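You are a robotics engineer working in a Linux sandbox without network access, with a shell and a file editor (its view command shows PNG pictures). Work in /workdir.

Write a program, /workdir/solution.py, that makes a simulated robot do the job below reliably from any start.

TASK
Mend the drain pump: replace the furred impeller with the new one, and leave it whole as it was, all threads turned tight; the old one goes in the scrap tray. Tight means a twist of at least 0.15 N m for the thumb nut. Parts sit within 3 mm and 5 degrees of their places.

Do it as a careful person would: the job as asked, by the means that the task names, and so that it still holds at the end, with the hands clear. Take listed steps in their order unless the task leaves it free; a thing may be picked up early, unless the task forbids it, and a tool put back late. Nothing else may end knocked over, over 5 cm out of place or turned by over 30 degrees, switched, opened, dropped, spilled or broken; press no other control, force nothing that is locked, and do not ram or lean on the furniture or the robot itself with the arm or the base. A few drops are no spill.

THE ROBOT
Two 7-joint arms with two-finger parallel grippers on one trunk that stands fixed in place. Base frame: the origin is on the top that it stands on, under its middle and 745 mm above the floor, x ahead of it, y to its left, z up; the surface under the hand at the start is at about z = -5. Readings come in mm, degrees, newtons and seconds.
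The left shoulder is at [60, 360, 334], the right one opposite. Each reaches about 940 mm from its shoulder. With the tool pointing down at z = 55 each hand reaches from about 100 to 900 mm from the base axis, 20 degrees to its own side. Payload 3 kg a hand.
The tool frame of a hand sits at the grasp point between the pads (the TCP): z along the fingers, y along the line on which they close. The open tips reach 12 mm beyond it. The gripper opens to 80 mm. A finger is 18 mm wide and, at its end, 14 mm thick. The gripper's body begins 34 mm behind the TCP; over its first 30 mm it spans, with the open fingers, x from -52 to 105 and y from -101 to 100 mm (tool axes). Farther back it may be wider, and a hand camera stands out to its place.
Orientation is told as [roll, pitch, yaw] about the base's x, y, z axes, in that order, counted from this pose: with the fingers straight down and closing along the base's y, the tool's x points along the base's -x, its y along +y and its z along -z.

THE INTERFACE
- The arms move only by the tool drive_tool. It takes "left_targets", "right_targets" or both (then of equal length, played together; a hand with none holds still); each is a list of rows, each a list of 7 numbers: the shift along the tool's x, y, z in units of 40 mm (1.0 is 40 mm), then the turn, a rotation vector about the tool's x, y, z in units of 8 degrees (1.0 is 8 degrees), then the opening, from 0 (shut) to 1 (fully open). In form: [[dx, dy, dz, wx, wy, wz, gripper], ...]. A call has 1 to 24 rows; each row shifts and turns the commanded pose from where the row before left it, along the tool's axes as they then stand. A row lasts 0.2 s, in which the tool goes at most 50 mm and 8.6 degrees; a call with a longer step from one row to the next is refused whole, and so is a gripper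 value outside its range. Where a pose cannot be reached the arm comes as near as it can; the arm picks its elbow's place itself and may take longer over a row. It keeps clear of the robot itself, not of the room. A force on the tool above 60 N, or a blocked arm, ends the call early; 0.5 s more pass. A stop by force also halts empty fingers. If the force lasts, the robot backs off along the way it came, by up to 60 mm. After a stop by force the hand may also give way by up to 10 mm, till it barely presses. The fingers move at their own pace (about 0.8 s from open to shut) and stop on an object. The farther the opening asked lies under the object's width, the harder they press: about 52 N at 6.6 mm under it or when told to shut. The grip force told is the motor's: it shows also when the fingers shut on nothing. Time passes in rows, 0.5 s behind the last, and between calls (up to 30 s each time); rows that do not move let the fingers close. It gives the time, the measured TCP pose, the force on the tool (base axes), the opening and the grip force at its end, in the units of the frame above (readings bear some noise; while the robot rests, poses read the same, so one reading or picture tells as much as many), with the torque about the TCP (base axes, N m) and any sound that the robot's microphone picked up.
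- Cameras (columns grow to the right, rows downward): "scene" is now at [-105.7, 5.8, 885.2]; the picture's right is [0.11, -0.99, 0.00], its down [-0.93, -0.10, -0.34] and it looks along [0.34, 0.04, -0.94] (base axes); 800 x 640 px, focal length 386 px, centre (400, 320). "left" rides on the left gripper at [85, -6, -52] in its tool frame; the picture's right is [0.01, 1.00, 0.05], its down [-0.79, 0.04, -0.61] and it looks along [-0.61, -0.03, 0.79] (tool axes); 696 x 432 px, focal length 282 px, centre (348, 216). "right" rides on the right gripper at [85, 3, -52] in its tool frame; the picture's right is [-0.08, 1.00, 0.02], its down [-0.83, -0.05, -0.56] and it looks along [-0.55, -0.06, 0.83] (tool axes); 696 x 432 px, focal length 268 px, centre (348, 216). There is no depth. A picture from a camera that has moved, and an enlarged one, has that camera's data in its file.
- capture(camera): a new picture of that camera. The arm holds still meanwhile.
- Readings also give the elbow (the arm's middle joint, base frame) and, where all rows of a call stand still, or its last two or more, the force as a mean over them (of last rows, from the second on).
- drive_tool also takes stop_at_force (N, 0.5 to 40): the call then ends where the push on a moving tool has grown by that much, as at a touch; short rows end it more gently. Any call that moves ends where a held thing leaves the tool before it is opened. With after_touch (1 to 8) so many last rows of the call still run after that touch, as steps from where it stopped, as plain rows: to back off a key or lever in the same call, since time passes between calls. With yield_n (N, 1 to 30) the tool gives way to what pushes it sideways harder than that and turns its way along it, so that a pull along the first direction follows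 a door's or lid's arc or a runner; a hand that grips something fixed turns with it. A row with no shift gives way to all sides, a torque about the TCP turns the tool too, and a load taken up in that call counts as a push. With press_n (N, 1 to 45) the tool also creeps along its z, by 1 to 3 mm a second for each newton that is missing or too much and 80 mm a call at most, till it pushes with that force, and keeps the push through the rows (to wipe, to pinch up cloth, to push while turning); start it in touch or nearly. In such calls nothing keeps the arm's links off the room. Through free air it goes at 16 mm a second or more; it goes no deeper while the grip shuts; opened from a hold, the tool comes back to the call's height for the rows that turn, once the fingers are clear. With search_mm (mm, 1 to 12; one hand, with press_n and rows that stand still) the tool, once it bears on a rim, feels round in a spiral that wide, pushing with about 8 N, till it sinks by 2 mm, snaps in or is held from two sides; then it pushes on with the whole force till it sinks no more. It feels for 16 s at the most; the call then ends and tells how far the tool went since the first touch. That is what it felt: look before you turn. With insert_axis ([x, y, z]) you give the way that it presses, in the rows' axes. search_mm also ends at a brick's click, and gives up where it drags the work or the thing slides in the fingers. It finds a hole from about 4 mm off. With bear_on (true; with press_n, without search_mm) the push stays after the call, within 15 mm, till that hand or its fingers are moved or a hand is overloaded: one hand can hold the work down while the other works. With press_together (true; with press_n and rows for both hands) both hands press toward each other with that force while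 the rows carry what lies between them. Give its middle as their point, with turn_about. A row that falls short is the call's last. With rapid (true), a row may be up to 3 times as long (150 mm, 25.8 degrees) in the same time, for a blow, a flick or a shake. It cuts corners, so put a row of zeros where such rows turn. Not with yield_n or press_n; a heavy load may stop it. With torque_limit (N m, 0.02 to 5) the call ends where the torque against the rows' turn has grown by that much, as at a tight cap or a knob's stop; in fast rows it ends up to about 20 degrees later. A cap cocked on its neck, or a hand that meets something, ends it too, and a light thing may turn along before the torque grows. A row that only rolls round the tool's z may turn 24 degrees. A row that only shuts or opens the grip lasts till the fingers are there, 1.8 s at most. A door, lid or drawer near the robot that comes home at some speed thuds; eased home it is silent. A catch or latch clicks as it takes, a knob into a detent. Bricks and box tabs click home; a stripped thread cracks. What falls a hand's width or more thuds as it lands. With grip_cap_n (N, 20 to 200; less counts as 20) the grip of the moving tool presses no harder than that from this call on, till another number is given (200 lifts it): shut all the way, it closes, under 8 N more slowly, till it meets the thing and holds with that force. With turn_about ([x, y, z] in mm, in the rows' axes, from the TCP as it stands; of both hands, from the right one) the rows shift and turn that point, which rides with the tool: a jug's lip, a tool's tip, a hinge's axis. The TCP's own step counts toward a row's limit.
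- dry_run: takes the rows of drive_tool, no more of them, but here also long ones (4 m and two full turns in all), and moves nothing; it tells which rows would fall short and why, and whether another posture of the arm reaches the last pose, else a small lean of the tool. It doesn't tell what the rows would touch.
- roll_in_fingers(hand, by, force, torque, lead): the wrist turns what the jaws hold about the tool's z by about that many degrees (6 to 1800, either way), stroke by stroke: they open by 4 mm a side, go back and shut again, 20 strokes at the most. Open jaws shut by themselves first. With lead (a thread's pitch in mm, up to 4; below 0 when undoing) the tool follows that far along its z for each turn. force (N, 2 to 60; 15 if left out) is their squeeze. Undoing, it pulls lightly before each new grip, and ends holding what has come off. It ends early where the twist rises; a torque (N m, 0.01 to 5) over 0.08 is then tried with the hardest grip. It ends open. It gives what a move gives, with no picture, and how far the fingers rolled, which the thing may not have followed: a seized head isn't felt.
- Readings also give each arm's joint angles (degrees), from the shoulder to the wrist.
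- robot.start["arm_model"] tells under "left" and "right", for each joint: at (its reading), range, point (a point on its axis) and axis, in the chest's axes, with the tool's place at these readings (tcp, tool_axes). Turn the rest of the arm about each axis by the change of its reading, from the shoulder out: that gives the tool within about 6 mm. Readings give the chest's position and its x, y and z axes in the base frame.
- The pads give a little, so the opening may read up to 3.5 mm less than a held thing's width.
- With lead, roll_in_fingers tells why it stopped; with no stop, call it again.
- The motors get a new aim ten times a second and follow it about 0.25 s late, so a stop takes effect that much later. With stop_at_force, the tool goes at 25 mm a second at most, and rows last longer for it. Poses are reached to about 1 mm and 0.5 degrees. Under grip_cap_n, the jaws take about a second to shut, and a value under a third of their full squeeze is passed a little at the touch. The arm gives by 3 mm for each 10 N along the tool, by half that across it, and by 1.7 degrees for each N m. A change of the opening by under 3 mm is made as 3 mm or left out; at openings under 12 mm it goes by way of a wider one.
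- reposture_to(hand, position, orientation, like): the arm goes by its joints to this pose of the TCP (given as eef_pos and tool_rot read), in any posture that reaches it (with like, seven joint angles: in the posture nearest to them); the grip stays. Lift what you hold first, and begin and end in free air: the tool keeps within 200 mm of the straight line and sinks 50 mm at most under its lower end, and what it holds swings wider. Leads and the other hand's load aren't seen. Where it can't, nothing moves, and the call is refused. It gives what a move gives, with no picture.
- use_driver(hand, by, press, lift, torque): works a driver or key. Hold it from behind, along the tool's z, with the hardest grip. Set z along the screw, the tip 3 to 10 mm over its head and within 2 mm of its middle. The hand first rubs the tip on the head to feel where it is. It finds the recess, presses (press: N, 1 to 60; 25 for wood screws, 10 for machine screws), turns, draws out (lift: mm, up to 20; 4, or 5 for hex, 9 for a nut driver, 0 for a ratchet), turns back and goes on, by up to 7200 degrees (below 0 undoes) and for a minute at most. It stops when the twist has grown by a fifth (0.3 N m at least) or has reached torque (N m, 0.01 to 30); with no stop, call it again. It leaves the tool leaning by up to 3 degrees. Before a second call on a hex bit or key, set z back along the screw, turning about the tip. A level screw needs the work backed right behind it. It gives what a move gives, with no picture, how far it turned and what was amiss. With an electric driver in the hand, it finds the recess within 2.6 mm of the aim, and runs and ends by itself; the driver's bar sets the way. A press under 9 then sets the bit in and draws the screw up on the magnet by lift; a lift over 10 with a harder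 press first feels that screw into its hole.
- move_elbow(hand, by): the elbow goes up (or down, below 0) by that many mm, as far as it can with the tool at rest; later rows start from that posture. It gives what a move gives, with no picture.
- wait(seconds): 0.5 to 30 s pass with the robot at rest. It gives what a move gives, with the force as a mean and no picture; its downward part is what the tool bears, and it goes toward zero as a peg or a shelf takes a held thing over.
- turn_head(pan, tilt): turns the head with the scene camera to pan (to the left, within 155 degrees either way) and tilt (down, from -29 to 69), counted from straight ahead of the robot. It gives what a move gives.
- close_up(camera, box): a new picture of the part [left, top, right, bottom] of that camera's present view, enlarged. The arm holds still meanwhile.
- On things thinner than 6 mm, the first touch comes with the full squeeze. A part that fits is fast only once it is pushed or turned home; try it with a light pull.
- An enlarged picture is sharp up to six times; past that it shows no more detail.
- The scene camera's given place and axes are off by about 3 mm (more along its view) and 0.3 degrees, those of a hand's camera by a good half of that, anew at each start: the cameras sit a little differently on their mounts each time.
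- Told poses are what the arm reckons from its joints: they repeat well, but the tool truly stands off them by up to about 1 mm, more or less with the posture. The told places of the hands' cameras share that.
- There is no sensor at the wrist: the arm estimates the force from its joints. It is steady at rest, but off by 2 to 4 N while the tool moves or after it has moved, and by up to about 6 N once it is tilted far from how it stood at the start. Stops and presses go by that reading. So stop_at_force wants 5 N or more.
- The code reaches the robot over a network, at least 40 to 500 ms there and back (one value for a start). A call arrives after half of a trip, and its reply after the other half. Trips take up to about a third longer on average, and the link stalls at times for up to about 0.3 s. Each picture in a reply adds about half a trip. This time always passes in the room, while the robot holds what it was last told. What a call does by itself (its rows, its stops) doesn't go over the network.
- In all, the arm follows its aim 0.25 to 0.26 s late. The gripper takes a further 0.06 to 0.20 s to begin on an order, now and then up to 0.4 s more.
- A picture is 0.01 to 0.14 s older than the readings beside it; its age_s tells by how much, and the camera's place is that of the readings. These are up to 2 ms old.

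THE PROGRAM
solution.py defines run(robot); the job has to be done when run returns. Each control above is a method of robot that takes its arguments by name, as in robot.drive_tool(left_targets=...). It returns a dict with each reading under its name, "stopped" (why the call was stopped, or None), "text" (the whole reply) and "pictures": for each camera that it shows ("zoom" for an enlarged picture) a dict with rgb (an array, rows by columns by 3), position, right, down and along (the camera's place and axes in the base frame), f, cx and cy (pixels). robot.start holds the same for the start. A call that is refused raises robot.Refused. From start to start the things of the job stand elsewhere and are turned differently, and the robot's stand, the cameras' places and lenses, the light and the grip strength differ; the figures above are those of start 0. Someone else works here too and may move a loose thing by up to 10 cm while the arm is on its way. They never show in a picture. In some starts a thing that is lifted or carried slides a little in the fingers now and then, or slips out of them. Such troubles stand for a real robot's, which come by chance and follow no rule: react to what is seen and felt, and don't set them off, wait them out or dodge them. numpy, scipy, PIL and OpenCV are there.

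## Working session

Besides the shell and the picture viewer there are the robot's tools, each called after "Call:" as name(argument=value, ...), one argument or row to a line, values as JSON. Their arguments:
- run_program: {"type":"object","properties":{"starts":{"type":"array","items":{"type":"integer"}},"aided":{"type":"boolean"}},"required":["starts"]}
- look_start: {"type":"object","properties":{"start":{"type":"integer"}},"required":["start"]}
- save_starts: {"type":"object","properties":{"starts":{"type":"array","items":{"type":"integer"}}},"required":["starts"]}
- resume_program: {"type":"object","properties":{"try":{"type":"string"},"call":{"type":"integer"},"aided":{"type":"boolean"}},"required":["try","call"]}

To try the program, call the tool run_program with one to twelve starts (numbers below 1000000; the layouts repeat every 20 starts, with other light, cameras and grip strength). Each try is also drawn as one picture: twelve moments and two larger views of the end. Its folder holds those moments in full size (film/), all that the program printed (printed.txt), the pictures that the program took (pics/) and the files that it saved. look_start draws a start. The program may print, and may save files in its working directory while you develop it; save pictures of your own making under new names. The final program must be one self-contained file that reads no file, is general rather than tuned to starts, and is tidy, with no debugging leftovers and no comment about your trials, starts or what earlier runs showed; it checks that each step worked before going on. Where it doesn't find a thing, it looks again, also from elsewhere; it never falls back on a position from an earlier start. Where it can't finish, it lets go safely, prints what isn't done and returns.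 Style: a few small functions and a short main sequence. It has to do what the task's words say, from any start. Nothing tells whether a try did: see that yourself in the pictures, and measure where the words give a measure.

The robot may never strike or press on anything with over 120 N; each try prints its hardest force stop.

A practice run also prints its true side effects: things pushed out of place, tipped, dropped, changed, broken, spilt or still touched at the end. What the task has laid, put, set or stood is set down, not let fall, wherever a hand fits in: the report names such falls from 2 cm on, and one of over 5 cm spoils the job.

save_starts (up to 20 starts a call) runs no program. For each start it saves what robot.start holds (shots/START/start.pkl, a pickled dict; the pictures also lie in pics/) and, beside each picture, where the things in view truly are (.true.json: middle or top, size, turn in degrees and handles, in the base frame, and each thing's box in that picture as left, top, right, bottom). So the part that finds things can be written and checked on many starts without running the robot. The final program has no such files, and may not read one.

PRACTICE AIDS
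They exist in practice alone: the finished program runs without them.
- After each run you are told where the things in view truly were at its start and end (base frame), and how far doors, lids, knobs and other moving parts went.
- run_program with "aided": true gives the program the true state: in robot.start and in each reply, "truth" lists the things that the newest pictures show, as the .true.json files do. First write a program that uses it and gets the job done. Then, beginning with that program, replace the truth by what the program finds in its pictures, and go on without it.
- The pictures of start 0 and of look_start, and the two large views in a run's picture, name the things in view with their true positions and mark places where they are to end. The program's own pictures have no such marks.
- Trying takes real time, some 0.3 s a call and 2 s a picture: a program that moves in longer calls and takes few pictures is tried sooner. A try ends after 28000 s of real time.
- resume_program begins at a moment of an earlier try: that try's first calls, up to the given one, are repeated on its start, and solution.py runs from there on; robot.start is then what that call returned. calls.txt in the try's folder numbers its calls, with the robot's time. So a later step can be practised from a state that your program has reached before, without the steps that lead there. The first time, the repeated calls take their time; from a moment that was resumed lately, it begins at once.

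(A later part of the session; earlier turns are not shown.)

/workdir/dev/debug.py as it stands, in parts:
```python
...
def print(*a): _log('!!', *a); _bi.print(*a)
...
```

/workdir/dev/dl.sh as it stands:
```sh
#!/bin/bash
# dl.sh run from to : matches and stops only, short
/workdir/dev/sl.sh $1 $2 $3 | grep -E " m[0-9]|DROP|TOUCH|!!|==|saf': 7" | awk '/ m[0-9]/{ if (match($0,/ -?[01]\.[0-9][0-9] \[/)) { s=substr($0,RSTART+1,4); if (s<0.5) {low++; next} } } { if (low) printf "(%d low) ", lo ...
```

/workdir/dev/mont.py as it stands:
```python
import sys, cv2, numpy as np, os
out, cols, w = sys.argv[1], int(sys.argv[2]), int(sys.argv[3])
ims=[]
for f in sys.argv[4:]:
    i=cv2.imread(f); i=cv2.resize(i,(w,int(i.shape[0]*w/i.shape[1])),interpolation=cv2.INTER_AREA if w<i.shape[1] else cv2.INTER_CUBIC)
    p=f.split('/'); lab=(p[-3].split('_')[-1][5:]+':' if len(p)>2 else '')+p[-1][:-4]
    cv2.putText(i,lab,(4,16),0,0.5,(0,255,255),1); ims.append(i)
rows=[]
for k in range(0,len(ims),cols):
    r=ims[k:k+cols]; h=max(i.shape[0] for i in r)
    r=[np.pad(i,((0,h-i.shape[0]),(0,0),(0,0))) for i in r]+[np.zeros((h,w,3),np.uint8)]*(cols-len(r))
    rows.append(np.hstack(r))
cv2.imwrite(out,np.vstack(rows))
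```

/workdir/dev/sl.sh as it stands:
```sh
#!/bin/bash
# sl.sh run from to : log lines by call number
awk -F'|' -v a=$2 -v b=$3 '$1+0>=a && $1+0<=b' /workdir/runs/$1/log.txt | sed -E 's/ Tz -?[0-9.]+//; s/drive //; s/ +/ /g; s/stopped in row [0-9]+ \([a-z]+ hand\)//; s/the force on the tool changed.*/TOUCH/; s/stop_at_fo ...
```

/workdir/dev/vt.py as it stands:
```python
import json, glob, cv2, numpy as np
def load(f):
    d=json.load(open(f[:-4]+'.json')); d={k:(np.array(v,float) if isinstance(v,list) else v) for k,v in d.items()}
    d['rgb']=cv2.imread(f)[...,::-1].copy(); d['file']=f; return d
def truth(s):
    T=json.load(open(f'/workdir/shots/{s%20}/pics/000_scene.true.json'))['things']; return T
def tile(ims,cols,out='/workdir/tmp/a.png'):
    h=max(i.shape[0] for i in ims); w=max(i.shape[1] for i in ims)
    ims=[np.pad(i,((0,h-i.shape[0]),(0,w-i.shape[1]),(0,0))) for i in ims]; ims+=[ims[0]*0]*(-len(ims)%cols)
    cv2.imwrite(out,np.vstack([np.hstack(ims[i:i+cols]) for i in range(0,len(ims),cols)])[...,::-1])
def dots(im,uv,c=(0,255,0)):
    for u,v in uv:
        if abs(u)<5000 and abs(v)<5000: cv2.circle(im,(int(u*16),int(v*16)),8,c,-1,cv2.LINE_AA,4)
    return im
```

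Call:
run_program(
  starts=[22,23,26,28,29,30,31,32,33,34,35,36],
  aided=true,
)

```text
start 22: the program ran to its end; ended at 2648 s after 1072 calls; force stops 0; side effects: none; picture: runs/035_start22/film.png
truly, at the start (base frame, mm): new impeller middle [424.0, -51.0, 3.0], turned -148.0 degrees; pump housing middle [323.0, 47.0, 80.0], turned -87.0 degrees; thumb nut middle [334.0, 96.0, 92.0], turned -148.0 degrees; thumb nut middle [339.0, 1.0, 91.0], turned -87.0 degrees; scrap tray top [389.0, -142.0, -3.0], turned -41.0 degrees; leaflet middle [581.0, -50.0, 127.0], turned -86.0 degrees; scrap tray middle [389.0, -142.0, 5.0], turned -41.0 degrees
truly, at the end (base frame, mm): new impeller middle [336.0, 48.0, 68.0], turned -86.0 degrees; pump housing middle [340.0, 115.0, 72.0], turned 172.0 degrees; thumb nut middle [220.0, 150.0, -1.0], turned 121.0 degrees; thumb nut middle [358.0, 264.0, -1.0], turned 56.0 degrees; furred impeller middle [388.0, -141.0, 7.0], turned 109.0 degrees; scrap tray top [389.0, -142.0, -3.0], turned -41.0 degrees
lay_aside: practice drop
lay_aside: stopped in row 5 (right hand): the held thing left the tool
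lay_aside: practice drop
lay_aside: stopped in row 17 (right hand): the held thing left the tool
lay_aside: practice drop
scrap: practice drop
fit_impeller: practice drop
fit_impeller: stopped in row 10 (right hand): the held thing left the tool
fit_housing: practice drop
fit_housing: the housing is not to be seen
fit_housing: the housing is not to be seen
fit_housing: the housing is not to be seen
fit_housing: the housing is not to be seen
fit_housing: the housing is not to be seen
Not done: fit_housing, housing.
Not done: fit_nut, thumb nut.
Not done: fit_nut, thumb nut.

start 23: the program ran to its end; ended at 1522 s after 533 calls; force stops 0; side effects: none; picture: runs/035_start23/film.png
truly, at the start (base frame, mm): new impeller middle [241.0, -131.0, 0.0], turned -58.0 degrees; pump housing middle [236.0, 42.0, 79.0], turned -92.0 degrees; thumb nut middle [251.0, 90.0, 91.0], turned -73.0 degrees; thumb nut middle [248.0, -7.0, 91.0], turned -118.0 degrees; scrap tray top [114.0, -139.0, -6.0], turned 143.0 degrees; leaflet middle [523.0, 51.0, 117.0], turned -88.0 degrees
truly, at the end (base frame, mm): new impeller middle [241.0, -131.0, 0.0], turned -58.0 degrees; pump housing middle [239.0, 90.0, 83.0], turned 8.0 degrees; thumb nut middle [281.0, 181.0, -3.0], turned -165.0 degrees; thumb nut middle [340.0, -90.0, -3.0], turned -165.0 degrees; furred impeller middle [249.0, 42.0, 67.0], turned -92.0 degrees; scrap tray top [114.0, -139.0, -6.0], turned 143.0 degrees
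lay_aside: practice drop
lay_aside: the hand met something on its way
lay_aside: practice drop
lay_aside: practice drop
lay_aside: the housing is not to be seen
lay_aside: the housing is not to be seen
lay_aside: the housing is not to be seen
lay_aside: the housing is not to be seen
lay_aside: the housing is not to be seen
Not done: lay_aside, housing.
Not done: scrap, furred impeller.
Not done: fit_impeller, new impeller.
Not done: fit_housing, housing.
Not done: fit_nut, thumb nut.
Not done: fit_nut, thumb nut.

start 26: the program ran to its end; ended at 1488 s after 445 calls; force stops 0; side effects: dp nut0 on the floor; picture: runs/035_start26/film.png
truly, at the start (base frame, mm): new impeller middle [149.0, 95.0, 1.0], turned -98.0 degrees; pump housing middle [250.0, 133.0, 77.0], turned -86.0 degrees; thumb nut middle [260.0, 180.0, 88.0], turned 8.0 degrees; thumb nut middle [267.0, 88.0, 89.0], turned 104.0 degrees; scrap tray top [262.0, -154.0, -5.0], turned -22.0 degrees; leaflet middle [582.0, 80.0, 131.0], turned -88.0 degrees
truly, at the end (base frame, mm): new impeller middle [149.0, 95.0, 1.0], turned -98.0 degrees; pump housing middle [250.0, 133.0, 77.0], turned -86.0 degrees; thumb nut middle [428.0, 88.0, -3.0], turned 88.0 degrees; scrap tray top [262.0, -154.0, -5.0], turned -22.0 degrees
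lay_aside: practice drop
lay_aside: practice drop
lay_aside: no hand has room to grip the thumb nut
lay_aside: the thumb nut is not to be seen
lay_aside: the thumb nut is not to be seen
lay_aside: the thumb nut is not to be seen
lay_aside: the thumb nut is not to be seen
Not done: lay_aside, thumb nut.
Not done: lay_aside, housing.
Not done: scrap, furred impeller.
Not done: fit_impeller, new impeller.
Not done: fit_housing, housing.
Not done: fit_nut, thumb nut.
Not done: fit_nut, thumb nut.

start 28: the program ran to its end; ended at 1102 s after 316 calls; force stops 0; side effects: none; picture: runs/035_start28/film.png
truly, at the start (base frame, mm): new impeller middle [136.0, 121.0, 6.0], turned 162.0 degrees; pump housing middle [260.0, 198.0, 83.0], turned -83.0 degrees; thumb nut middle [267.0, 246.0, 94.0], turned 3.0 degrees; thumb nut middle [278.0, 153.0, 93.0], turned -83.0 degrees; scrap tray top [300.0, 11.0, 0.0], turned -74.0 degrees; leaflet middle [513.0, 337.0, 133.0], turned -87.0 degrees; scrap tray middle [300.0, 11.0, 9.0], turned -74.0 degrees
truly, at the end (base frame, mm): new impeller middle [136.0, 121.0, 6.0], turned 162.0 degrees; pump housing middle [260.0, 198.0, 83.0], turned -83.0 degrees; thumb nut middle [267.0, 246.0, 94.0], turned 3.0 degrees; thumb nut middle [239.0, 139.0, 13.0], turned -173.0 degrees; scrap tray top [300.0, 11.0, 0.0], turned -74.0 degrees; leaflet middle [513.0, 337.0, 133.0], turned -87.0 degrees
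lay_aside: practice drop
lay_aside: the thumb nut is not to be seen
lay_aside: the thumb nut is not where it should be
lay_aside: the thumb nut is not where it should be
lay_aside: the thumb nut is not where it should be
lay_aside: the thumb nut is not where it should be
Not done: lay_aside, thumb nut.
Not done: lay_aside, thumb nut.
Not done: lay_aside, housing.
Not done: scrap, furred impeller.
Not done: fit_impeller, new impeller.
Not done: fit_housing, housing.
Not done: fit_nut, thumb nut.
Not done: fit_nut, thumb nut.

start 29: the program ran to its end; ended at 1656 s after 567 calls; force stops 0; side effects: none; picture: runs/035_start29/film.png
truly, at the start (base frame, mm): new impeller middle [322.0, -60.0, 3.0], turned -173.0 degrees; pump housing middle [297.0, 117.0, 83.0], turned -91.0 degrees; thumb nut middle [311.0, 166.0, 95.0], turned -159.0 degrees; thumb nut middle [310.0, 68.0, 94.0], turned -91.0 degrees; scrap tray top [349.0, -200.0, -3.0], turned -94.0 degrees; leaflet middle [581.0, 49.0, 133.0], turned -107.0 degrees; scrap tray middle [349.0, -200.0, 6.0], turned -94.0 degrees
truly, at the end (base frame, mm): new impeller middle [322.0, -60.0, 3.0], turned -173.0 degrees; pump housing middle [168.0, 212.0, 14.0], turned -37.0 degrees; thumb nut middle [400.0, 210.0, -1.0], turned -74.0 degrees; thumb nut middle [221.0, 1.0, -1.0], turned -92.0 degrees; furred impeller middle [311.0, 117.0, 71.0], turned -91.0 degrees; scrap tray top [349.0, -200.0, -3.0], turned -94.0 degrees
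lay_aside: practice drop
lay_aside: practice drop
lay_aside: the fingers met something by the thumb nut
lay_aside: practice drop
lay_aside: the housing is not to be seen
lay_aside: the housing is not to be seen
lay_aside: the housing is not to be seen
lay_aside: the housing is not to be seen
lay_aside: the housing is not to be seen
Not done: lay_aside, housing.
Not done: scrap, furred impeller.
Not done: fit_impeller, new impeller.
Not done: fit_housing, housing.
Not done: fit_nut, thumb nut.
Not done: fit_nut, thumb nut.

start 30: the program ran to its end; ended at 1789 s after 449 calls; force stops 0; side effects: dp nut0 was dropped, not set down; picture: runs/035_start30/film.png
truly, at the start (base frame, mm): new impeller middle [379.0, -89.0, 7.0], turned 17.0 degrees; pump housing middle [304.0, 64.0, 84.0], turned -84.0 degrees; thumb nut middle [313.0, 113.0, 95.0], turned 120.0 degrees; thumb nut middle [322.0, 18.0, 96.0], turned -142.0 degrees; scrap tray top [259.0, -141.0, 1.0], turned -53.0 degrees; leaflet middle [569.0, 73.0, 137.0], turned -81.0 degrees; scrap tray middle [259.0, -141.0, 9.0], turned -53.0 degrees
truly, at the end (base frame, mm): new impeller middle [379.0, -89.0, 7.0], turned 17.0 degrees; pump housing middle [304.0, 64.0, 84.0], turned -84.0 degrees; thumb nut middle [308.0, 158.0, 8.0], turned 84.0 degrees; thumb nut middle [430.0, -150.0, 3.0], turned -57.0 degrees; scrap tray top [259.0, -141.0, 1.0], turned -53.0 degrees
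lay_aside: practice drop
lay_aside: practice drop
lay_aside: the thumb nut is not to be seen
lay_aside: the thumb nut is not to be seen
lay_aside: the thumb nut is not to be seen
lay_aside: no hand has room to grip the thumb nut
lay_aside: no hand has room to grip the thumb nut
Not done: lay_aside, thumb nut.
Not done: lay_aside, housing.
Not done: scrap, furred impeller.
Not done: fit_impeller, new impeller.
Not done: fit_housing, housing.
Not done: fit_nut, thumb nut.
Not done: fit_nut, thumb nut.

start 31: the program ran to its end; ended at 2004 s after 667 calls; force stops 0; side effects: none; picture: runs/035_start31/film.png
truly, at the start (base frame, mm): new impeller middle [275.0, -162.0, 4.0], turned -96.0 degrees; pump housing middle [240.0, 6.0, 84.0], turned -97.0 degrees; thumb nut middle [259.0, 53.0, 95.0], turned -97.0 degrees; thumb nut middle [248.0, -44.0, 96.0], turned 71.0 degrees; scrap tray top [136.0, -217.0, -2.0], turned -97.0 degrees; leaflet middle [518.0, -45.0, 118.0], turned -107.0 degrees
truly, at the end (base frame, mm): new impeller middle [275.0, -162.0, 4.0], turned -96.0 degrees; pump housing middle [258.0, 70.0, 84.0], turned -110.0 degrees; thumb nut middle [371.0, 91.0, 0.0], turned 134.0 degrees; thumb nut middle [220.0, 180.0, 0.0], turned 45.0 degrees; furred impeller middle [253.0, 5.0, 72.0], turned -97.0 degrees; scrap tray top [136.0, -217.0, -2.0], turned -97.0 degrees
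lay_aside: stopped in row 6 (right hand): the held thing left the tool
lay_aside: practice drop
lay_aside: stopped in row 3 (right hand): the arm was blocked (hand on something outside)
lay_aside: practice drop
lay_aside: the housing is not to be seen
lay_aside: the housing is not to be seen
lay_aside: the housing is not to be seen
lay_aside: the housing is not to be seen
lay_aside: the housing is not to be seen
Not done: lay_aside, housing.
Not done: scrap, furred impeller.
Not done: fit_impeller, new impeller.
Not done: fit_housing, housing.
Not done: fit_nut, thumb nut.
Not done: fit_nut, thumb nut.

start 32: the program ran to its end; ended at 2167 s after 697 calls; force stops 0; side effects: none; picture: runs/035_start32/film.png
truly, at the start (base frame, mm): new impeller middle [87.0, 167.0, 8.0], turned -123.0 degrees; pump housing middle [299.0, 188.0, 86.0], turned -90.0 degrees; thumb nut middle [313.0, 235.0, 96.0], turned -90.0 degrees; thumb nut middle [312.0, 141.0, 96.0], turned -90.0 degrees; scrap tray top [301.0, -52.0, 2.0], turned 177.0 degrees; leaflet middle [609.0, 85.0, 128.0], turned -83.0 degrees; scrap tray middle [301.0, -52.0, 11.0], turned 177.0 degrees
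truly, at the end (base frame, mm): new impeller middle [87.0, 167.0, 8.0], turned -123.0 degrees; pump housing middle [299.0, 188.0, 86.0], turned -90.0 degrees; thumb nut middle [399.0, 418.0, 9.0], turned -29.0 degrees; thumb nut middle [445.0, -246.0, 5.0], turned -142.0 degrees; scrap tray top [301.0, -52.0, 2.0], turned 177.0 degrees
lay_aside: practice drop
lay_aside: practice drop
lay_aside: the thumb nut is not to be seen
lay_aside: the thumb nut is not to be seen
lay_aside: the thumb nut is not to be seen
lay_aside: the thumb nut is not to be seen
lay_aside: the thumb nut is not to be seen
Not done: lay_aside, thumb nut.
Not done: lay_aside, housing.
Not done: scrap, furred impeller.
Not done: fit_impeller, new impeller.
Not done: fit_housing, housing.
Not done: fit_nut, thumb nut.
Not done: fit_nut, thumb nut.

start 33: the program ran to its end; ended at 2531 s after 1068 calls; force stops 4, the hardest at 70 N; side effects: dp worn was dropped, not set down; picture: runs/035_start33/film.png
truly, at the start (base frame, mm): new impeller middle [156.0, -171.0, 3.0], turned -130.0 degrees; pump housing middle [177.0, 26.0, 85.0], turned -84.0 degrees; thumb nut middle [186.0, 77.0, 97.0], turned -169.0 degrees; thumb nut middle [196.0, -21.0, 96.0], turned -84.0 degrees; scrap tray top [293.0, -180.0, -3.0], turned -103.0 degrees; leaflet middle [510.0, 58.0, 123.0], turned -90.0 degrees; scrap tray middle [293.0, -180.0, 6.0], turned -103.0 degrees
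truly, at the end (base frame, mm): new impeller middle [249.0, 179.0, 3.0], turned -180.0 degrees; pump housing middle [328.0, -7.0, 19.0], turned -59.0 degrees; thumb nut middle [312.0, 153.0, -1.0], turned 65.0 degrees; thumb nut middle [311.0, 90.0, -1.0], turned -105.0 degrees; furred impeller middle [208.0, -30.0, 9.0], turned -75.0 degrees; scrap tray top [293.0, -180.0, -3.0], turned -103.0 degrees
lay_aside: practice drop
lay_aside: stopped in row 3 (right hand): the arm was blocked (hand on something outside)
lay_aside: practice drop
lay_aside: practice drop
scrap: practice drop
scrap: no hand has room to grip the furred impeller
scrap: no hand has room to grip the furred impeller
scrap: no hand has room to grip the furred impeller
scrap: no hand has room to grip the furred impeller
scrap: no hand has room to grip the furred impeller
Not done: scrap, furred impeller.
fit_impeller: practice drop
fit_impeller: stopped in row 3 (right hand): the arm was blocked (hand on something outside)
fit_impeller: stopped in row 1 (right hand): the force on the tool passed its limit at 60 N (the readings are from after the stop)
fit_impeller: stopped in row 1 (right hand): the force on the tool passed its limit at 61 N (the readings are from after the stop)
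fit_impeller: stopped in row 1 (right hand): the force on the tool passed its limit at 65 N (the readings are from after the stop)
fit_impeller: stopped in row 1 (right hand): the force on the tool passed its limit at 70 N (the readings are from after the stop)
Not done: fit_impeller, new impeller.
Not done: fit_housing, housing.
Not done: fit_nut, thumb nut.
Not done: fit_nut, thumb nut.

start 34: the program ran to its end; ended at 2696 s after 663 calls; force stops 0; side effects: none; picture: runs/035_start34/film.png
truly, at the start (base frame, mm): new impeller middle [316.0, -285.0, 4.0], turned 68.0 degrees; pump housing middle [292.0, 46.0, 82.0], turned -89.0 degrees; thumb nut middle [305.0, 93.0, 93.0], turned 166.0 degrees; thumb nut middle [306.0, -1.0, 93.0], turned 24.0 degrees; scrap tray top [437.0, -247.0, -2.0], turned -78.0 degrees; leaflet middle [622.0, 63.0, 128.0], turned -94.0 degrees; scrap tray middle [437.0, -247.0, 7.0], turned -78.0 degrees
truly, at the end (base frame, mm): new impeller middle [316.0, -285.0, 4.0], turned 68.0 degrees; pump housing middle [292.0, 46.0, 82.0], turned -89.0 degrees; thumb nut middle [340.0, 126.0, 3.0], turned 23.0 degrees; thumb nut middle [459.0, 30.0, 0.0], turned 62.0 degrees; furred impeller middle [306.0, 46.0, 70.0], turned -89.0 degrees; scrap tray top [437.0, -247.0, -2.0], turned -78.0 degrees
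lay_aside: practice drop
lay_aside: practice drop
lay_aside: the thumb nut is not to be seen
lay_aside: the thumb nut is not to be seen
lay_aside: the thumb nut is not to be seen
lay_aside: the thumb nut is not to be seen
lay_aside: the thumb nut is not to be seen
Not done: lay_aside, thumb nut.
Not done: lay_aside, housing.
Not done: scrap, furred impeller.
Not done: fit_impeller, new impeller.
Not done: fit_housing, housing.
Not done: fit_nut, thumb nut.
Not done: fit_nut, thumb nut.

start 35: the program ran to its end; ended at 3392 s after 1503 calls; force stops 0; side effects: none; picture: runs/035_start35/film.png
truly, at the start (base frame, mm): new impeller middle [310.0, -80.0, 0.0], turned -132.0 degrees; pump housing middle [278.0, 91.0, 81.0], turned -96.0 degrees; thumb nut middle [297.0, 139.0, 93.0], turned 33.0 degrees; thumb nut middle [287.0, 41.0, 92.0], turned -96.0 degrees; scrap tray top [198.0, -96.0, -6.0], turned -163.0 degrees; leaflet middle [537.0, 36.0, 114.0], turned -86.0 degrees
truly, at the end (base frame, mm): new impeller middle [292.0, 90.0, 68.0], turned 84.0 degrees; pump housing middle [287.0, 148.0, 80.0], turned -134.0 degrees; thumb nut middle [446.0, -342.0, -4.0], turned 108.0 degrees; thumb nut middle [280.0, 240.0, -4.0], turned -25.0 degrees; furred impeller middle [199.0, -93.0, 4.0], turned -103.0 degrees; scrap tray top [199.0, -96.0, -6.0], turned -163.0 degrees
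lay_aside: practice drop
lay_aside: stopped in row 1 (right hand): the held thing left the tool
lay_aside: practice drop
lay_aside: practice drop
scrap: practice drop
scrap: stopped in row 11 (right hand): the arm was blocked (arm near the robot's body)
scrap: out of reach
scrap: stopped in row 6 (right hand): the held thing left the tool
scrap: stopped in row 21 (right hand): the held thing left the tool
fit_impeller: practice drop
fit_housing: stopped in row 9 (right hand): the held thing left the tool
fit_housing: practice drop
fit_housing: the housing is not to be seen
fit_housing: the housing is not to be seen
fit_housing: the housing is not to be seen
fit_housing: the housing is not to be seen
Not done: fit_housing, housing.
Not done: fit_nut, thumb nut.
Not done: fit_nut, thumb nut.

start 36: the program ran to its end; ended at 2087 s after 1044 calls; force stops 0; side effects: none; picture: runs/035_start36/film.png
truly, at the start (base frame, mm): new impeller middle [208.0, -44.0, 2.0], turned 92.0 degrees; pump housing middle [276.0, 81.0, 79.0], turned -93.0 degrees; thumb nut middle [293.0, 128.0, 90.0], turned 1.0 degrees; thumb nut middle [287.0, 33.0, 90.0], turned 18.0 degrees; scrap tray top [320.0, -155.0, -4.0], turned 128.0 degrees; leaflet middle [578.0, 53.0, 133.0], turned -91.0 degrees
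truly, at the end (base frame, mm): new impeller middle [290.0, 80.0, 67.0], turned 147.0 degrees; pump housing middle [232.0, 279.0, 31.0], turned 125.0 degrees; thumb nut middle [368.0, 239.0, -2.0], turned 25.0 degrees; thumb nut middle [330.0, 359.0, -2.0], turned 163.0 degrees; furred impeller middle [319.0, -155.0, 6.0], turned 68.0 degrees; scrap tray top [320.0, -154.0, -4.0], turned 128.0 degrees
lay_aside: practice drop
lay_aside: practice drop
lay_aside: practice drop
scrap: practice drop
fit_impeller: practice drop
fit_housing: the housing cannot be taken squarely
fit_housing: practice drop
fit_housing: no hand has room to grip the housing
fit_housing: no hand has room to grip the housing
fit_housing: no hand has room to grip the housing
fit_housing: no hand has room to grip the housing
Not done: fit_housing, housing.
Not done: fit_nut, thumb nut.
Not done: fit_nut, thumb nut.
```

```bash
cd /workdir/dev; sed -i "s/^def print(\*a): .*/def print(*a): _log('!!', *a)/" debug.py; last(){ grep "DROP" ../runs/035_start$1/log.txt | tail -1 | cut -d'|' -f1; }; for s in 29 36 28 30 32 34 26; do echo --- $s; n=$(last $s); ./dl.sh 035_start$s $n $((n+130)) | head -11; done; F=""; for s in 22 23 31 35 29 32; do F="$F $(python3 - <<E
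from mock import *
d='/workdir/runs/035_start$s'
fs=sorted(glob.glob(d+'/pics/*_zoom.png'),key=lambda f:int(os.path.basename(f).split('_')[0]))
for f in fs[::-1]:
    if load(f)['position'][2]>700: print(f); break
E
)"; done; python3 mont.py /workdir/tmp/a.jpg 3 560 $F
```

```text
--- 29
283 * DROP housing [-0 15 120]
284 !! lay_aside: practice drop
(1 low) 295 m41 housing 0.58 [260 92 126]y-178t91 TRUE furred [311 117 71]t0
(3 low) 326 m45 housing 0.54 [256 96 20]y-179t88 TRUE furred [311 117 71]t0
(3 low) 338 !! lay_aside: the housing is not to be seen
(1 low) 349 m50 housing 0.59 [260 93 152]y-179t90 TRUE furred [311 117 71]t0
350 m51 housing 0.57 [257 91 152]y-179t91 TRUE furred [311 117 71]t0
(3 low) 381 m55 housing 0.50 [256 89 25]y-177t88 TRUE furred [311 117 71]t0
(3 low) 393 !! lay_aside: the housing is not to be seen
(1 low) 404 m60 housing 0.59 [260 92 152]y-178t90 TRUE furred [311 117 71]t0
405 m61 housing 0.62 [258 89 161]y-179t91 TRUE furred [311 117 71]t0
--- 36
924 * DROP housing [-8 64 121]
925 !! fit_housing: practice drop
(3 low) 961 m140 housing 0.74 [249 297 19]y-145t89 TRUE pump ho[232 279 31]t90
962 m141 housing 0.75 [249 297 18]y-145t89 TRUE pump ho[232 279 31]t90
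967 m142 housing 0.78 [248 297 18]y-145t89 TRUE pump ho[232 279 31]t90
967 !! fit_housing: no hand has room to grip the housing
974 m143 housing 0.79 [249 297 18]y-145t90 TRUE pump ho[232 279 31]t90
978 m144 housing 0.78 [248 297 18]y-144t90 TRUE pump ho[232 279 31]t90
978 !! fit_housing: no hand has room to grip the housing
994 m145 housing 0.76 [249 297 18]y-145t89 TRUE pump ho[232 279 31]t90
1007 m146 housing 0.76 [248 297 18]y-145t89 TRUE pump ho[232 279 31]t90
--- 28
61 * DROP Nut [-40 -69 92]
62 !! lay_aside: practice drop
(1 low) 87 m13 N 0.58 [239 133 11]y96t89 TRUE N[239 139 13]t90
92 m14 N 0.54 [326 260 1]y-172t110 TRUE N[267 246 94]t0
98 m15 N 0.58 [338 199 4]y-172t60 TRUE pump ho[260 198 83]t0
103 m16 N 0.71 [267 246 87]y-26t0 TRUE N[267 246 94]t0
104 m17 N 0.69 [267 246 87]y10t0 TRUE N[267 246 94]t0
(1 low) 112 m19 N 0.50 [274 201 101]y-120t31 TRUE pump ho[260 198 83]t0
121 m20 N 0.53 [339 223 -8]y-173t103 TRUE pump ho[260 198 83]t0
(6 low) 168 m27 N 0.54 [317 182 86]y-173t107 TRUE furred [273 200 71]t0
176 m28 N 0.57 [240 133 12]y96t89 TRUE N[239 139 13]t90
--- 30
137 * DROP Nut [1 65 94]
138 !! lay_aside: practice drop
(1 low) 165 m27 N 0.56 [302 157 7]y-6t89 TRUE N[308 158 8]t90
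171 m28 N 0.71 [371 68 17]y5t117 TRUE pump ho[304 64 84]t0
172 m29 N 0.68 [372 60 17]y-0t117 TRUE pump ho[304 64 84]t0
(1 low) 179 m31 N 0.52 [367 66 62]y-174t111 TRUE pump ho[304 64 84]t0
183 m32 N 0.51 [357 48 89]y-175t113 TRUE furred [317 65 72]t0
191 m33 N 0.55 [351 83 3]y-22t89 TRUE N[308 158 8]t90
(1 low) 199 m35 N 0.50 [323 80 78]y65t106 TRUE furred [317 65 72]t0
(6 low) 235 m42 N 0.53 [252 88 55]y-174t105 TRUE pump ho[304 64 84]t0
235 !! lay_aside: the Nut is not to be seen
--- 32
194 * DROP Nut [-31 -1 93]
195 !! lay_aside: practice drop
(1 low) 218 m35 10 1.00 [328 0 434]y-50t0 TRUE pump ho[299 188 86]t0
229 m36 N 0.64 [268 -406 9]y-124t88 TRUE N[265 -411 9]t90
230 m37 N 0.65 [268 -406 9]y55t89 TRUE N[265 -411 9]t90
258 m38 N 0.75 [267 -406 9]y55t89 TRUE N[265 -411 9]t90
261 m39 N 0.59 [267 -406 9]y56t92 TRUE N[265 -411 9]t90
264 m40 N(held) 0.65 [269 -404 23]y55t90 TRUE N[267 -409 23]t90
271 * l {'saf': 7} [400 420 20] [-0 -28 -119]
272 m41 N(held) 0.64 [403 424 8]y59t75 TRUE N[401 420 10]t75
291 m42 N 0.54 [402 422 7]y-118t90 TRUE N[399 418 9]t90
--- 34
142 * DROP Nut [2 79 94]
143 !! lay_aside: practice drop
(2 low) 174 m29 N 0.66 [364 41 -9]y-179t63 TRUE N[340 126 3]t39
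175 m30 N 0.53 [364 41 -8]y5t60 TRUE N[340 126 3]t39
(2 low) 188 m33 N 0.50 [307 53 77]y-24t17 TRUE pump ho[292 46 82]t0
197 m34 N 0.55 [374 70 -9]y-179t103 TRUE N[340 126 3]t39
(7 low) 234 m42 N 0.52 [345 23 95]y-178t107 TRUE furred [306 46 70]t0
(1 low) 242 !! lay_aside: the Nut is not to be seen
(2 low) 269 m46 N 0.66 [356 40 9]y0t117 TRUE N[340 126 3]t39
270 m47 N 0.67 [358 46 14]y0t117 TRUE N[340 126 3]t39
272 m48 N 0.56 [354 46 5]y0t119 TRUE N[340 126 3]t39
--- 26
151 * DROP Nut [9 61 73]
152 !! lay_aside: practice drop
(1 low) 178 m28 N 0.51 [314 149 -9]y3t75 TRUE pump ho[250 133 77]t0
(1 low) 186 m30 N 0.55 [262 139 93]y-73t45 TRUE pump ho[250 133 77]t0
(3 low) 210 m34 N 0.51 [264 136 98]y-130t36 TRUE pump ho[250 133 77]t0
(2 low) 228 m37 N 0.60 [292 93 47]y94t64 TRUE pump ho[250 133 77]t0
229 m38 N 0.75 [301 106 25]y-19t63 TRUE pump ho[250 133 77]t0
231 m39 N 0.75 [300 106 25]y-17t63 TRUE pump ho[250 133 77]t0
231 !! lay_aside: no hand has room to grip the Nut
(1 low) 253 m41 N 0.66 [310 144 2]y6t119 TRUE pump ho[250 133 77]t0
254 m42 N 0.59 [312 139 6]y-7t122 TRUE pump ho[250 133 77]t0
```

View /workdir/tmp/a.jpg

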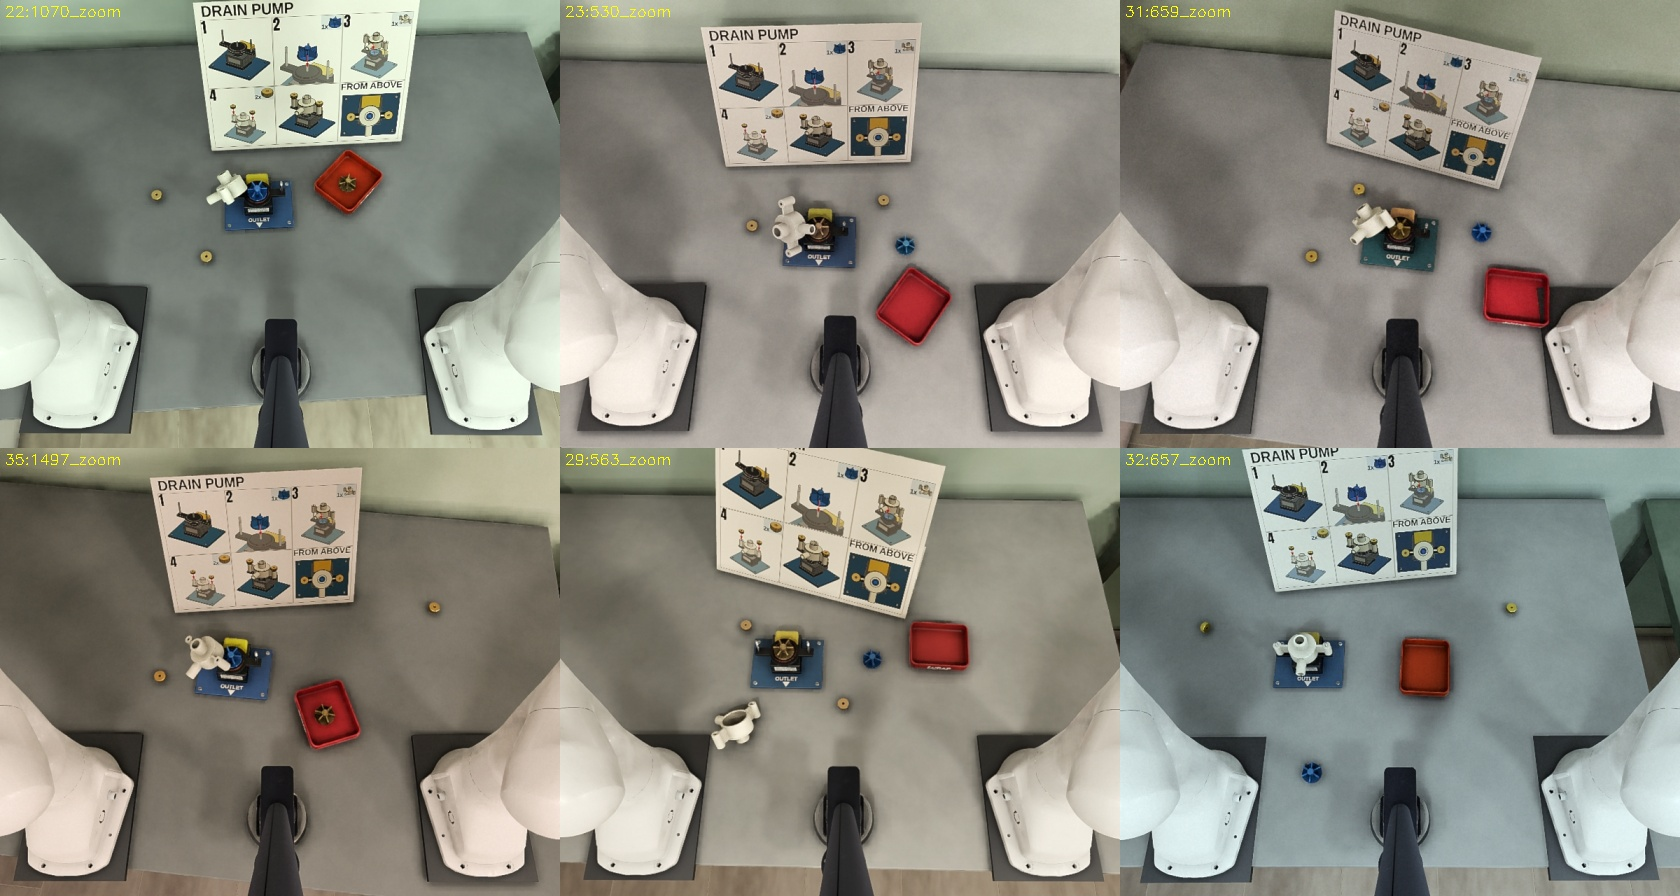

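```bash
cd /workdir/dev; for s in 31 33; do for n in $(grep -E '!!.*(was blocked|at 60 N)' ../runs/035_start$s/log.txt | cut -d'|' -f1); do echo "--- $s"; ./sl.sh 035_start$s $((n-4)) $n j | grep -v '!!' | sed -E 's/ d\[[^]]*\]//; s/\.[0-9]( |\])/\1/g' | cut -c1-135; done; done; grep -h "== spot" ../runs/035_start3[13]/log.txt;  n=$(grep -E '!!.*was blocked' ../runs/035_start35/log.txt | cut -d'|' -f1); ./sl.sh 035_start35 $((n-4)) $n j | cut -c1-140
```

```text
--- 31
224|826 r [439 -396 51] [-0 57 -30] F[1 0 -2] gap 20 j[13 40 -26 116 27 89 -3] 
225|829 * r {'saf': 7} [439 -396 18] [-0 57 -30] F[1 2 -2] gap 20 j[12 44 -24 115 29 86 -4] 
226|829 m40 thumb n(held) 0.57 [434 -393 14]y129.1t95 TRUE thumb n[429 -390 15]t96
227|832 r [439 -396 18] [-0 57 -30] F[1 2 -2] gap 31 j[12 44 -24 115 29 86 -4] 
228|833 * r [450 -403 30] [-0 58 -30] F[2 2 -3] gap 31 j[11 44 -25 112 28 89 -4] : the arm was blocked (hand on something 
--- 33
110|428 r [438 -331 48] [-0 58 -0] F[2 0 -3] gap 21 j[22 40 -20 115 13 87 -7] 
111|432 * r {'saf': 7} [439 -331 17] [-0 58 -0] F[2 1 -4] gap 21 j[22 44 -18 113 14 85 -8] 
112|432 m18 thumb n(held) 0.54 [436 -331 15]y1.6t108 TRUE thumb n[430 -331 15]t109
113|436 r [439 -331 17] [-0 58 -0] F[1 1 -4] gap 31 j[22 44 -18 113 14 85 -8] 
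114|437 * r [460 -332 30] [-0 58 -0] F[2 2 -3] gap 31 j[21 44 -19 109 13 88 -7] : the arm was blocked (hand on something 
--- 33
677|1789 r [439 -329 51] [-0 57 -0] F[1 1 -4] gap 37 j[37 44 -35 114 21 90 -15] 
678|1793 * r {'saf': 7} [439 -329 16] [-0 57 -0] F[2 2 -3] gap 37 j[36 49 -33 112 24 88 -16] 
679|1793 m101 new imp(held) 0.76 [439 -329 16]y5.3t109 TRUE new imp[429 -330 15]t109
680|1797 r [439 -329 16] [-0 57 -0] F[2 2 -3] gap 48 j[36 49 -33 112 24 88 -16] 
681|1799 * r [447 -330 31] [-0 58 -0] F[2 0 -3] gap 48 j[36 48 -34 111 22 90 -16] : the arm was blocked (hand on something 
--- 33
856|2177 r [190 29 76] [0 0 125] F[-2 -8 21] gap 38 j[47 11 21 153 -14 17 -44] 
857|2178 r [190 29 76] [0 -0 125] F[-3 -7 27] gap 38 j[47 11 21 153 -14 17 -45] 
858|2179 r [190 29 76] [0 -0 125] F[-4 -10 40] gap 38 j[47 11 21 153 -14 16 -44] 
859|2180 r [190 29 76] [0 -0 125] F[-2 -6 34] gap 38 j[47 11 22 154 -13 16 -45] 
860|2181 * r [190 29 76] [0 -0 125] F[2 -0 2] gap 38 j[47 11 22 154 -14 16 -45] : the force on the tool passed its limit 
22|48 == spot_spare new impeller seat [253.4 5.2 61.3]y-6.7t0.0 k=1.0233 table=-6.3 real=135
22|56 == spot_spare new impeller seat [191.7 27.8 60.7]y5.9t0.0 k=1.0397 table=-7.9 real=142
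574|1481 dry right hand would fall short: row 2, 3, 4, 5, 6, 7 (row 2: the arm would meet the other arm; short by 89.0 mm and 4.0 degrees; a
576|1496 r [329.9 0.2 430.3] [0.3 0.0 50.1] F[-1 -1 1] gap 50.8 j[51 -20 2 125 1 75 2] 
577|1502 r [110.4 136.9 183.6] [0.0 -18.5 76.3] F[0 -0 -0] gap 50.8 j[61 2 22 149 -14 11 20] 
578|1505 * r [31.1 186.8 93.5] [-0.2 -25.4 85.7] F[1 0 -0] gap 50.8 j[105 25 -20 136 -54 -9 58] : the arm was blocked (arm near the robo 
578|1505 !! scrap: : the arm was blocked (arm near the robot's body)
```

```bash
cd /workdir/dev; for n in $(grep -E '!!.*(at 6. N)' ../runs/035_start33/log.txt | cut -d'|' -f1 | head -3); do echo "---"; ./sl.sh 035_start33 $((n-6)) $n | grep -v '!!' | sed -E 's/ d\[[^]]*\]//; s/\] \[[^]]*\]/]/' | cut -c1-95; done; echo; awk '/== fit_imp/,/== fit_hous/' ../runs/029_start13/log.txt | grep drive | tail -28 | sed -E 's/ Tz -?[0-9.]+//; s/drive r//; s/ +/ /g; s/\] \[[^]]*\]/]/' | cut -c1-100 | head -16
```

```text
---
854|2172 m127 new imp(held) 0.76 [190.1 29.3 60.8]y66.2t1.1 TRUE new imp[191 28 72]t0
855|2176 r [190.3 29.2 76.2] F[0 1 5] gap 38.7 
856|2177 r [190.3 29.2 76.2] F[-2 -8 21] gap 38.7 
857|2178 r [190.3 29.2 76.2] F[-3 -7 27] gap 38.7 
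858|2179 r [190.3 29.2 76.2] F[-4 -10 40] gap 38.7 
859|2180 r [190.3 29.2 76.1] F[-2 -6 34] gap 38.7 
860|2181 * r [190.5 29.1 76.1] F[2 -0 2] gap 38.7 : the force on the tool passed its limit 
---
913|2272 m139 new imp(held) 0.78 [190.3 26.4 61.1]y-174.3t1.2 TRUE new imp[191 28 72]t0
914|2276 r [190.1 26.3 76.5] F[-1 -4 13] gap 38.7 
915|2277 r [190.1 26.3 76.6] F[-2 -5 19] gap 38.7 
916|2278 r [190.1 26.3 76.5] F[-7 -14 44] gap 38.7 
917|2279 r [190.1 26.3 76.3] F[2 3 25] gap 38.7 
918|2280 r [190.1 26.3 76.2] F[1 -9 42] gap 38.7 
919|2282 * r [190.2 26.2 76.1] F[-1 -1 6] gap 38.7 : the force on the tool passed its limit 
---
972|2368 r [191.5 28.6 76.1] F[-2 -3 11] gap 38.7 
973|2369 r [191.5 28.7 76.1] F[-0 -4 21] gap 38.7 
974|2370 r [191.4 28.9 76.1] F[0 -2 25] gap 38.7 
975|2371 r [191.3 29.0 76.0] F[-2 -11 41] gap 38.7 
976|2372 r [191.4 29.0 76.0] F[-2 -3 38] gap 38.7 
977|2374 r [191.4 29.0 75.8] F[-2 -2 43] gap 38.7 
978|2375 * r [191.3 28.9 76.5] F[0 0 2] gap 38.7 : the force on the tool passed its limit 

293|721 [191.3 28.8 75.8] F[0 2 34] gap 38.8 j[76 10 -4 154 3 15 3] 
294|722 [191.2 28.5 75.6] F[1 2 29] gap 38.8 j[76 10 -4 154 3 15 3] 
295|723 [191.0 28.2 75.5] F[2 5 22] gap 38.8 j[76 10 -4 154 3 15 4] 
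296|724 [191.1 28.0 75.4] F[2 5 12] gap 38.8 j[76 10 -4 154 2 15 4] 
297|725 [191.1 28.0 75.4] F[2 7 5] gap 38.8 j[76 10 -4 154 3 15 4] 
299|729 [191.1 27.9 75.4] F[-0 1 -1] gap 49.6 j[76 10 -4 154 3 15 4] 
300|730 [190.2 25.8 108.0] F[-1 0 -0] gap 49.6 j[76 4 -5 155 0 22 5] 
302|732 [190.2 25.8 107.8] F[-1 0 -0] gap 0.0 j[76 4 -5 155 0 22 5] 
303|734 [190.3 27.5 98.3] F[-1 -1 -2] gap 0.0 j[76 6 -4 154 2 20 4] 
304|735 [190.4 27.7 95.2] F[-1 1 0] gap 0.0 j[76 7 -4 154 2 20 4] 
305|736 [190.6 27.6 94.6] F[-2 -2 7] gap 0.0 j[76 7 -4 154 2 20 4] 
306|737 [190.6 27.7 94.6] F[-2 -1 13] gap 0.0 j[76 7 -4 154 2 19 4] 
307|738 [190.6 27.7 94.5] F[-0 -4 21] gap 0.0 j[76 7 -4 154 2 19 4] 
308|739 [190.6 27.9 94.4] F[-1 -7 29] gap 0.0 j[76 7 -4 154 2 19 4] 
309|740 [190.6 27.9 94.4] F[-2 -7 37] gap 0.0 j[76 7 -4 154 2 19 4] 
310|741 [190.6 27.9 94.3] F[-3 -7 44] gap 0.0 j[76 7 -4 154 2 19 4] 
```

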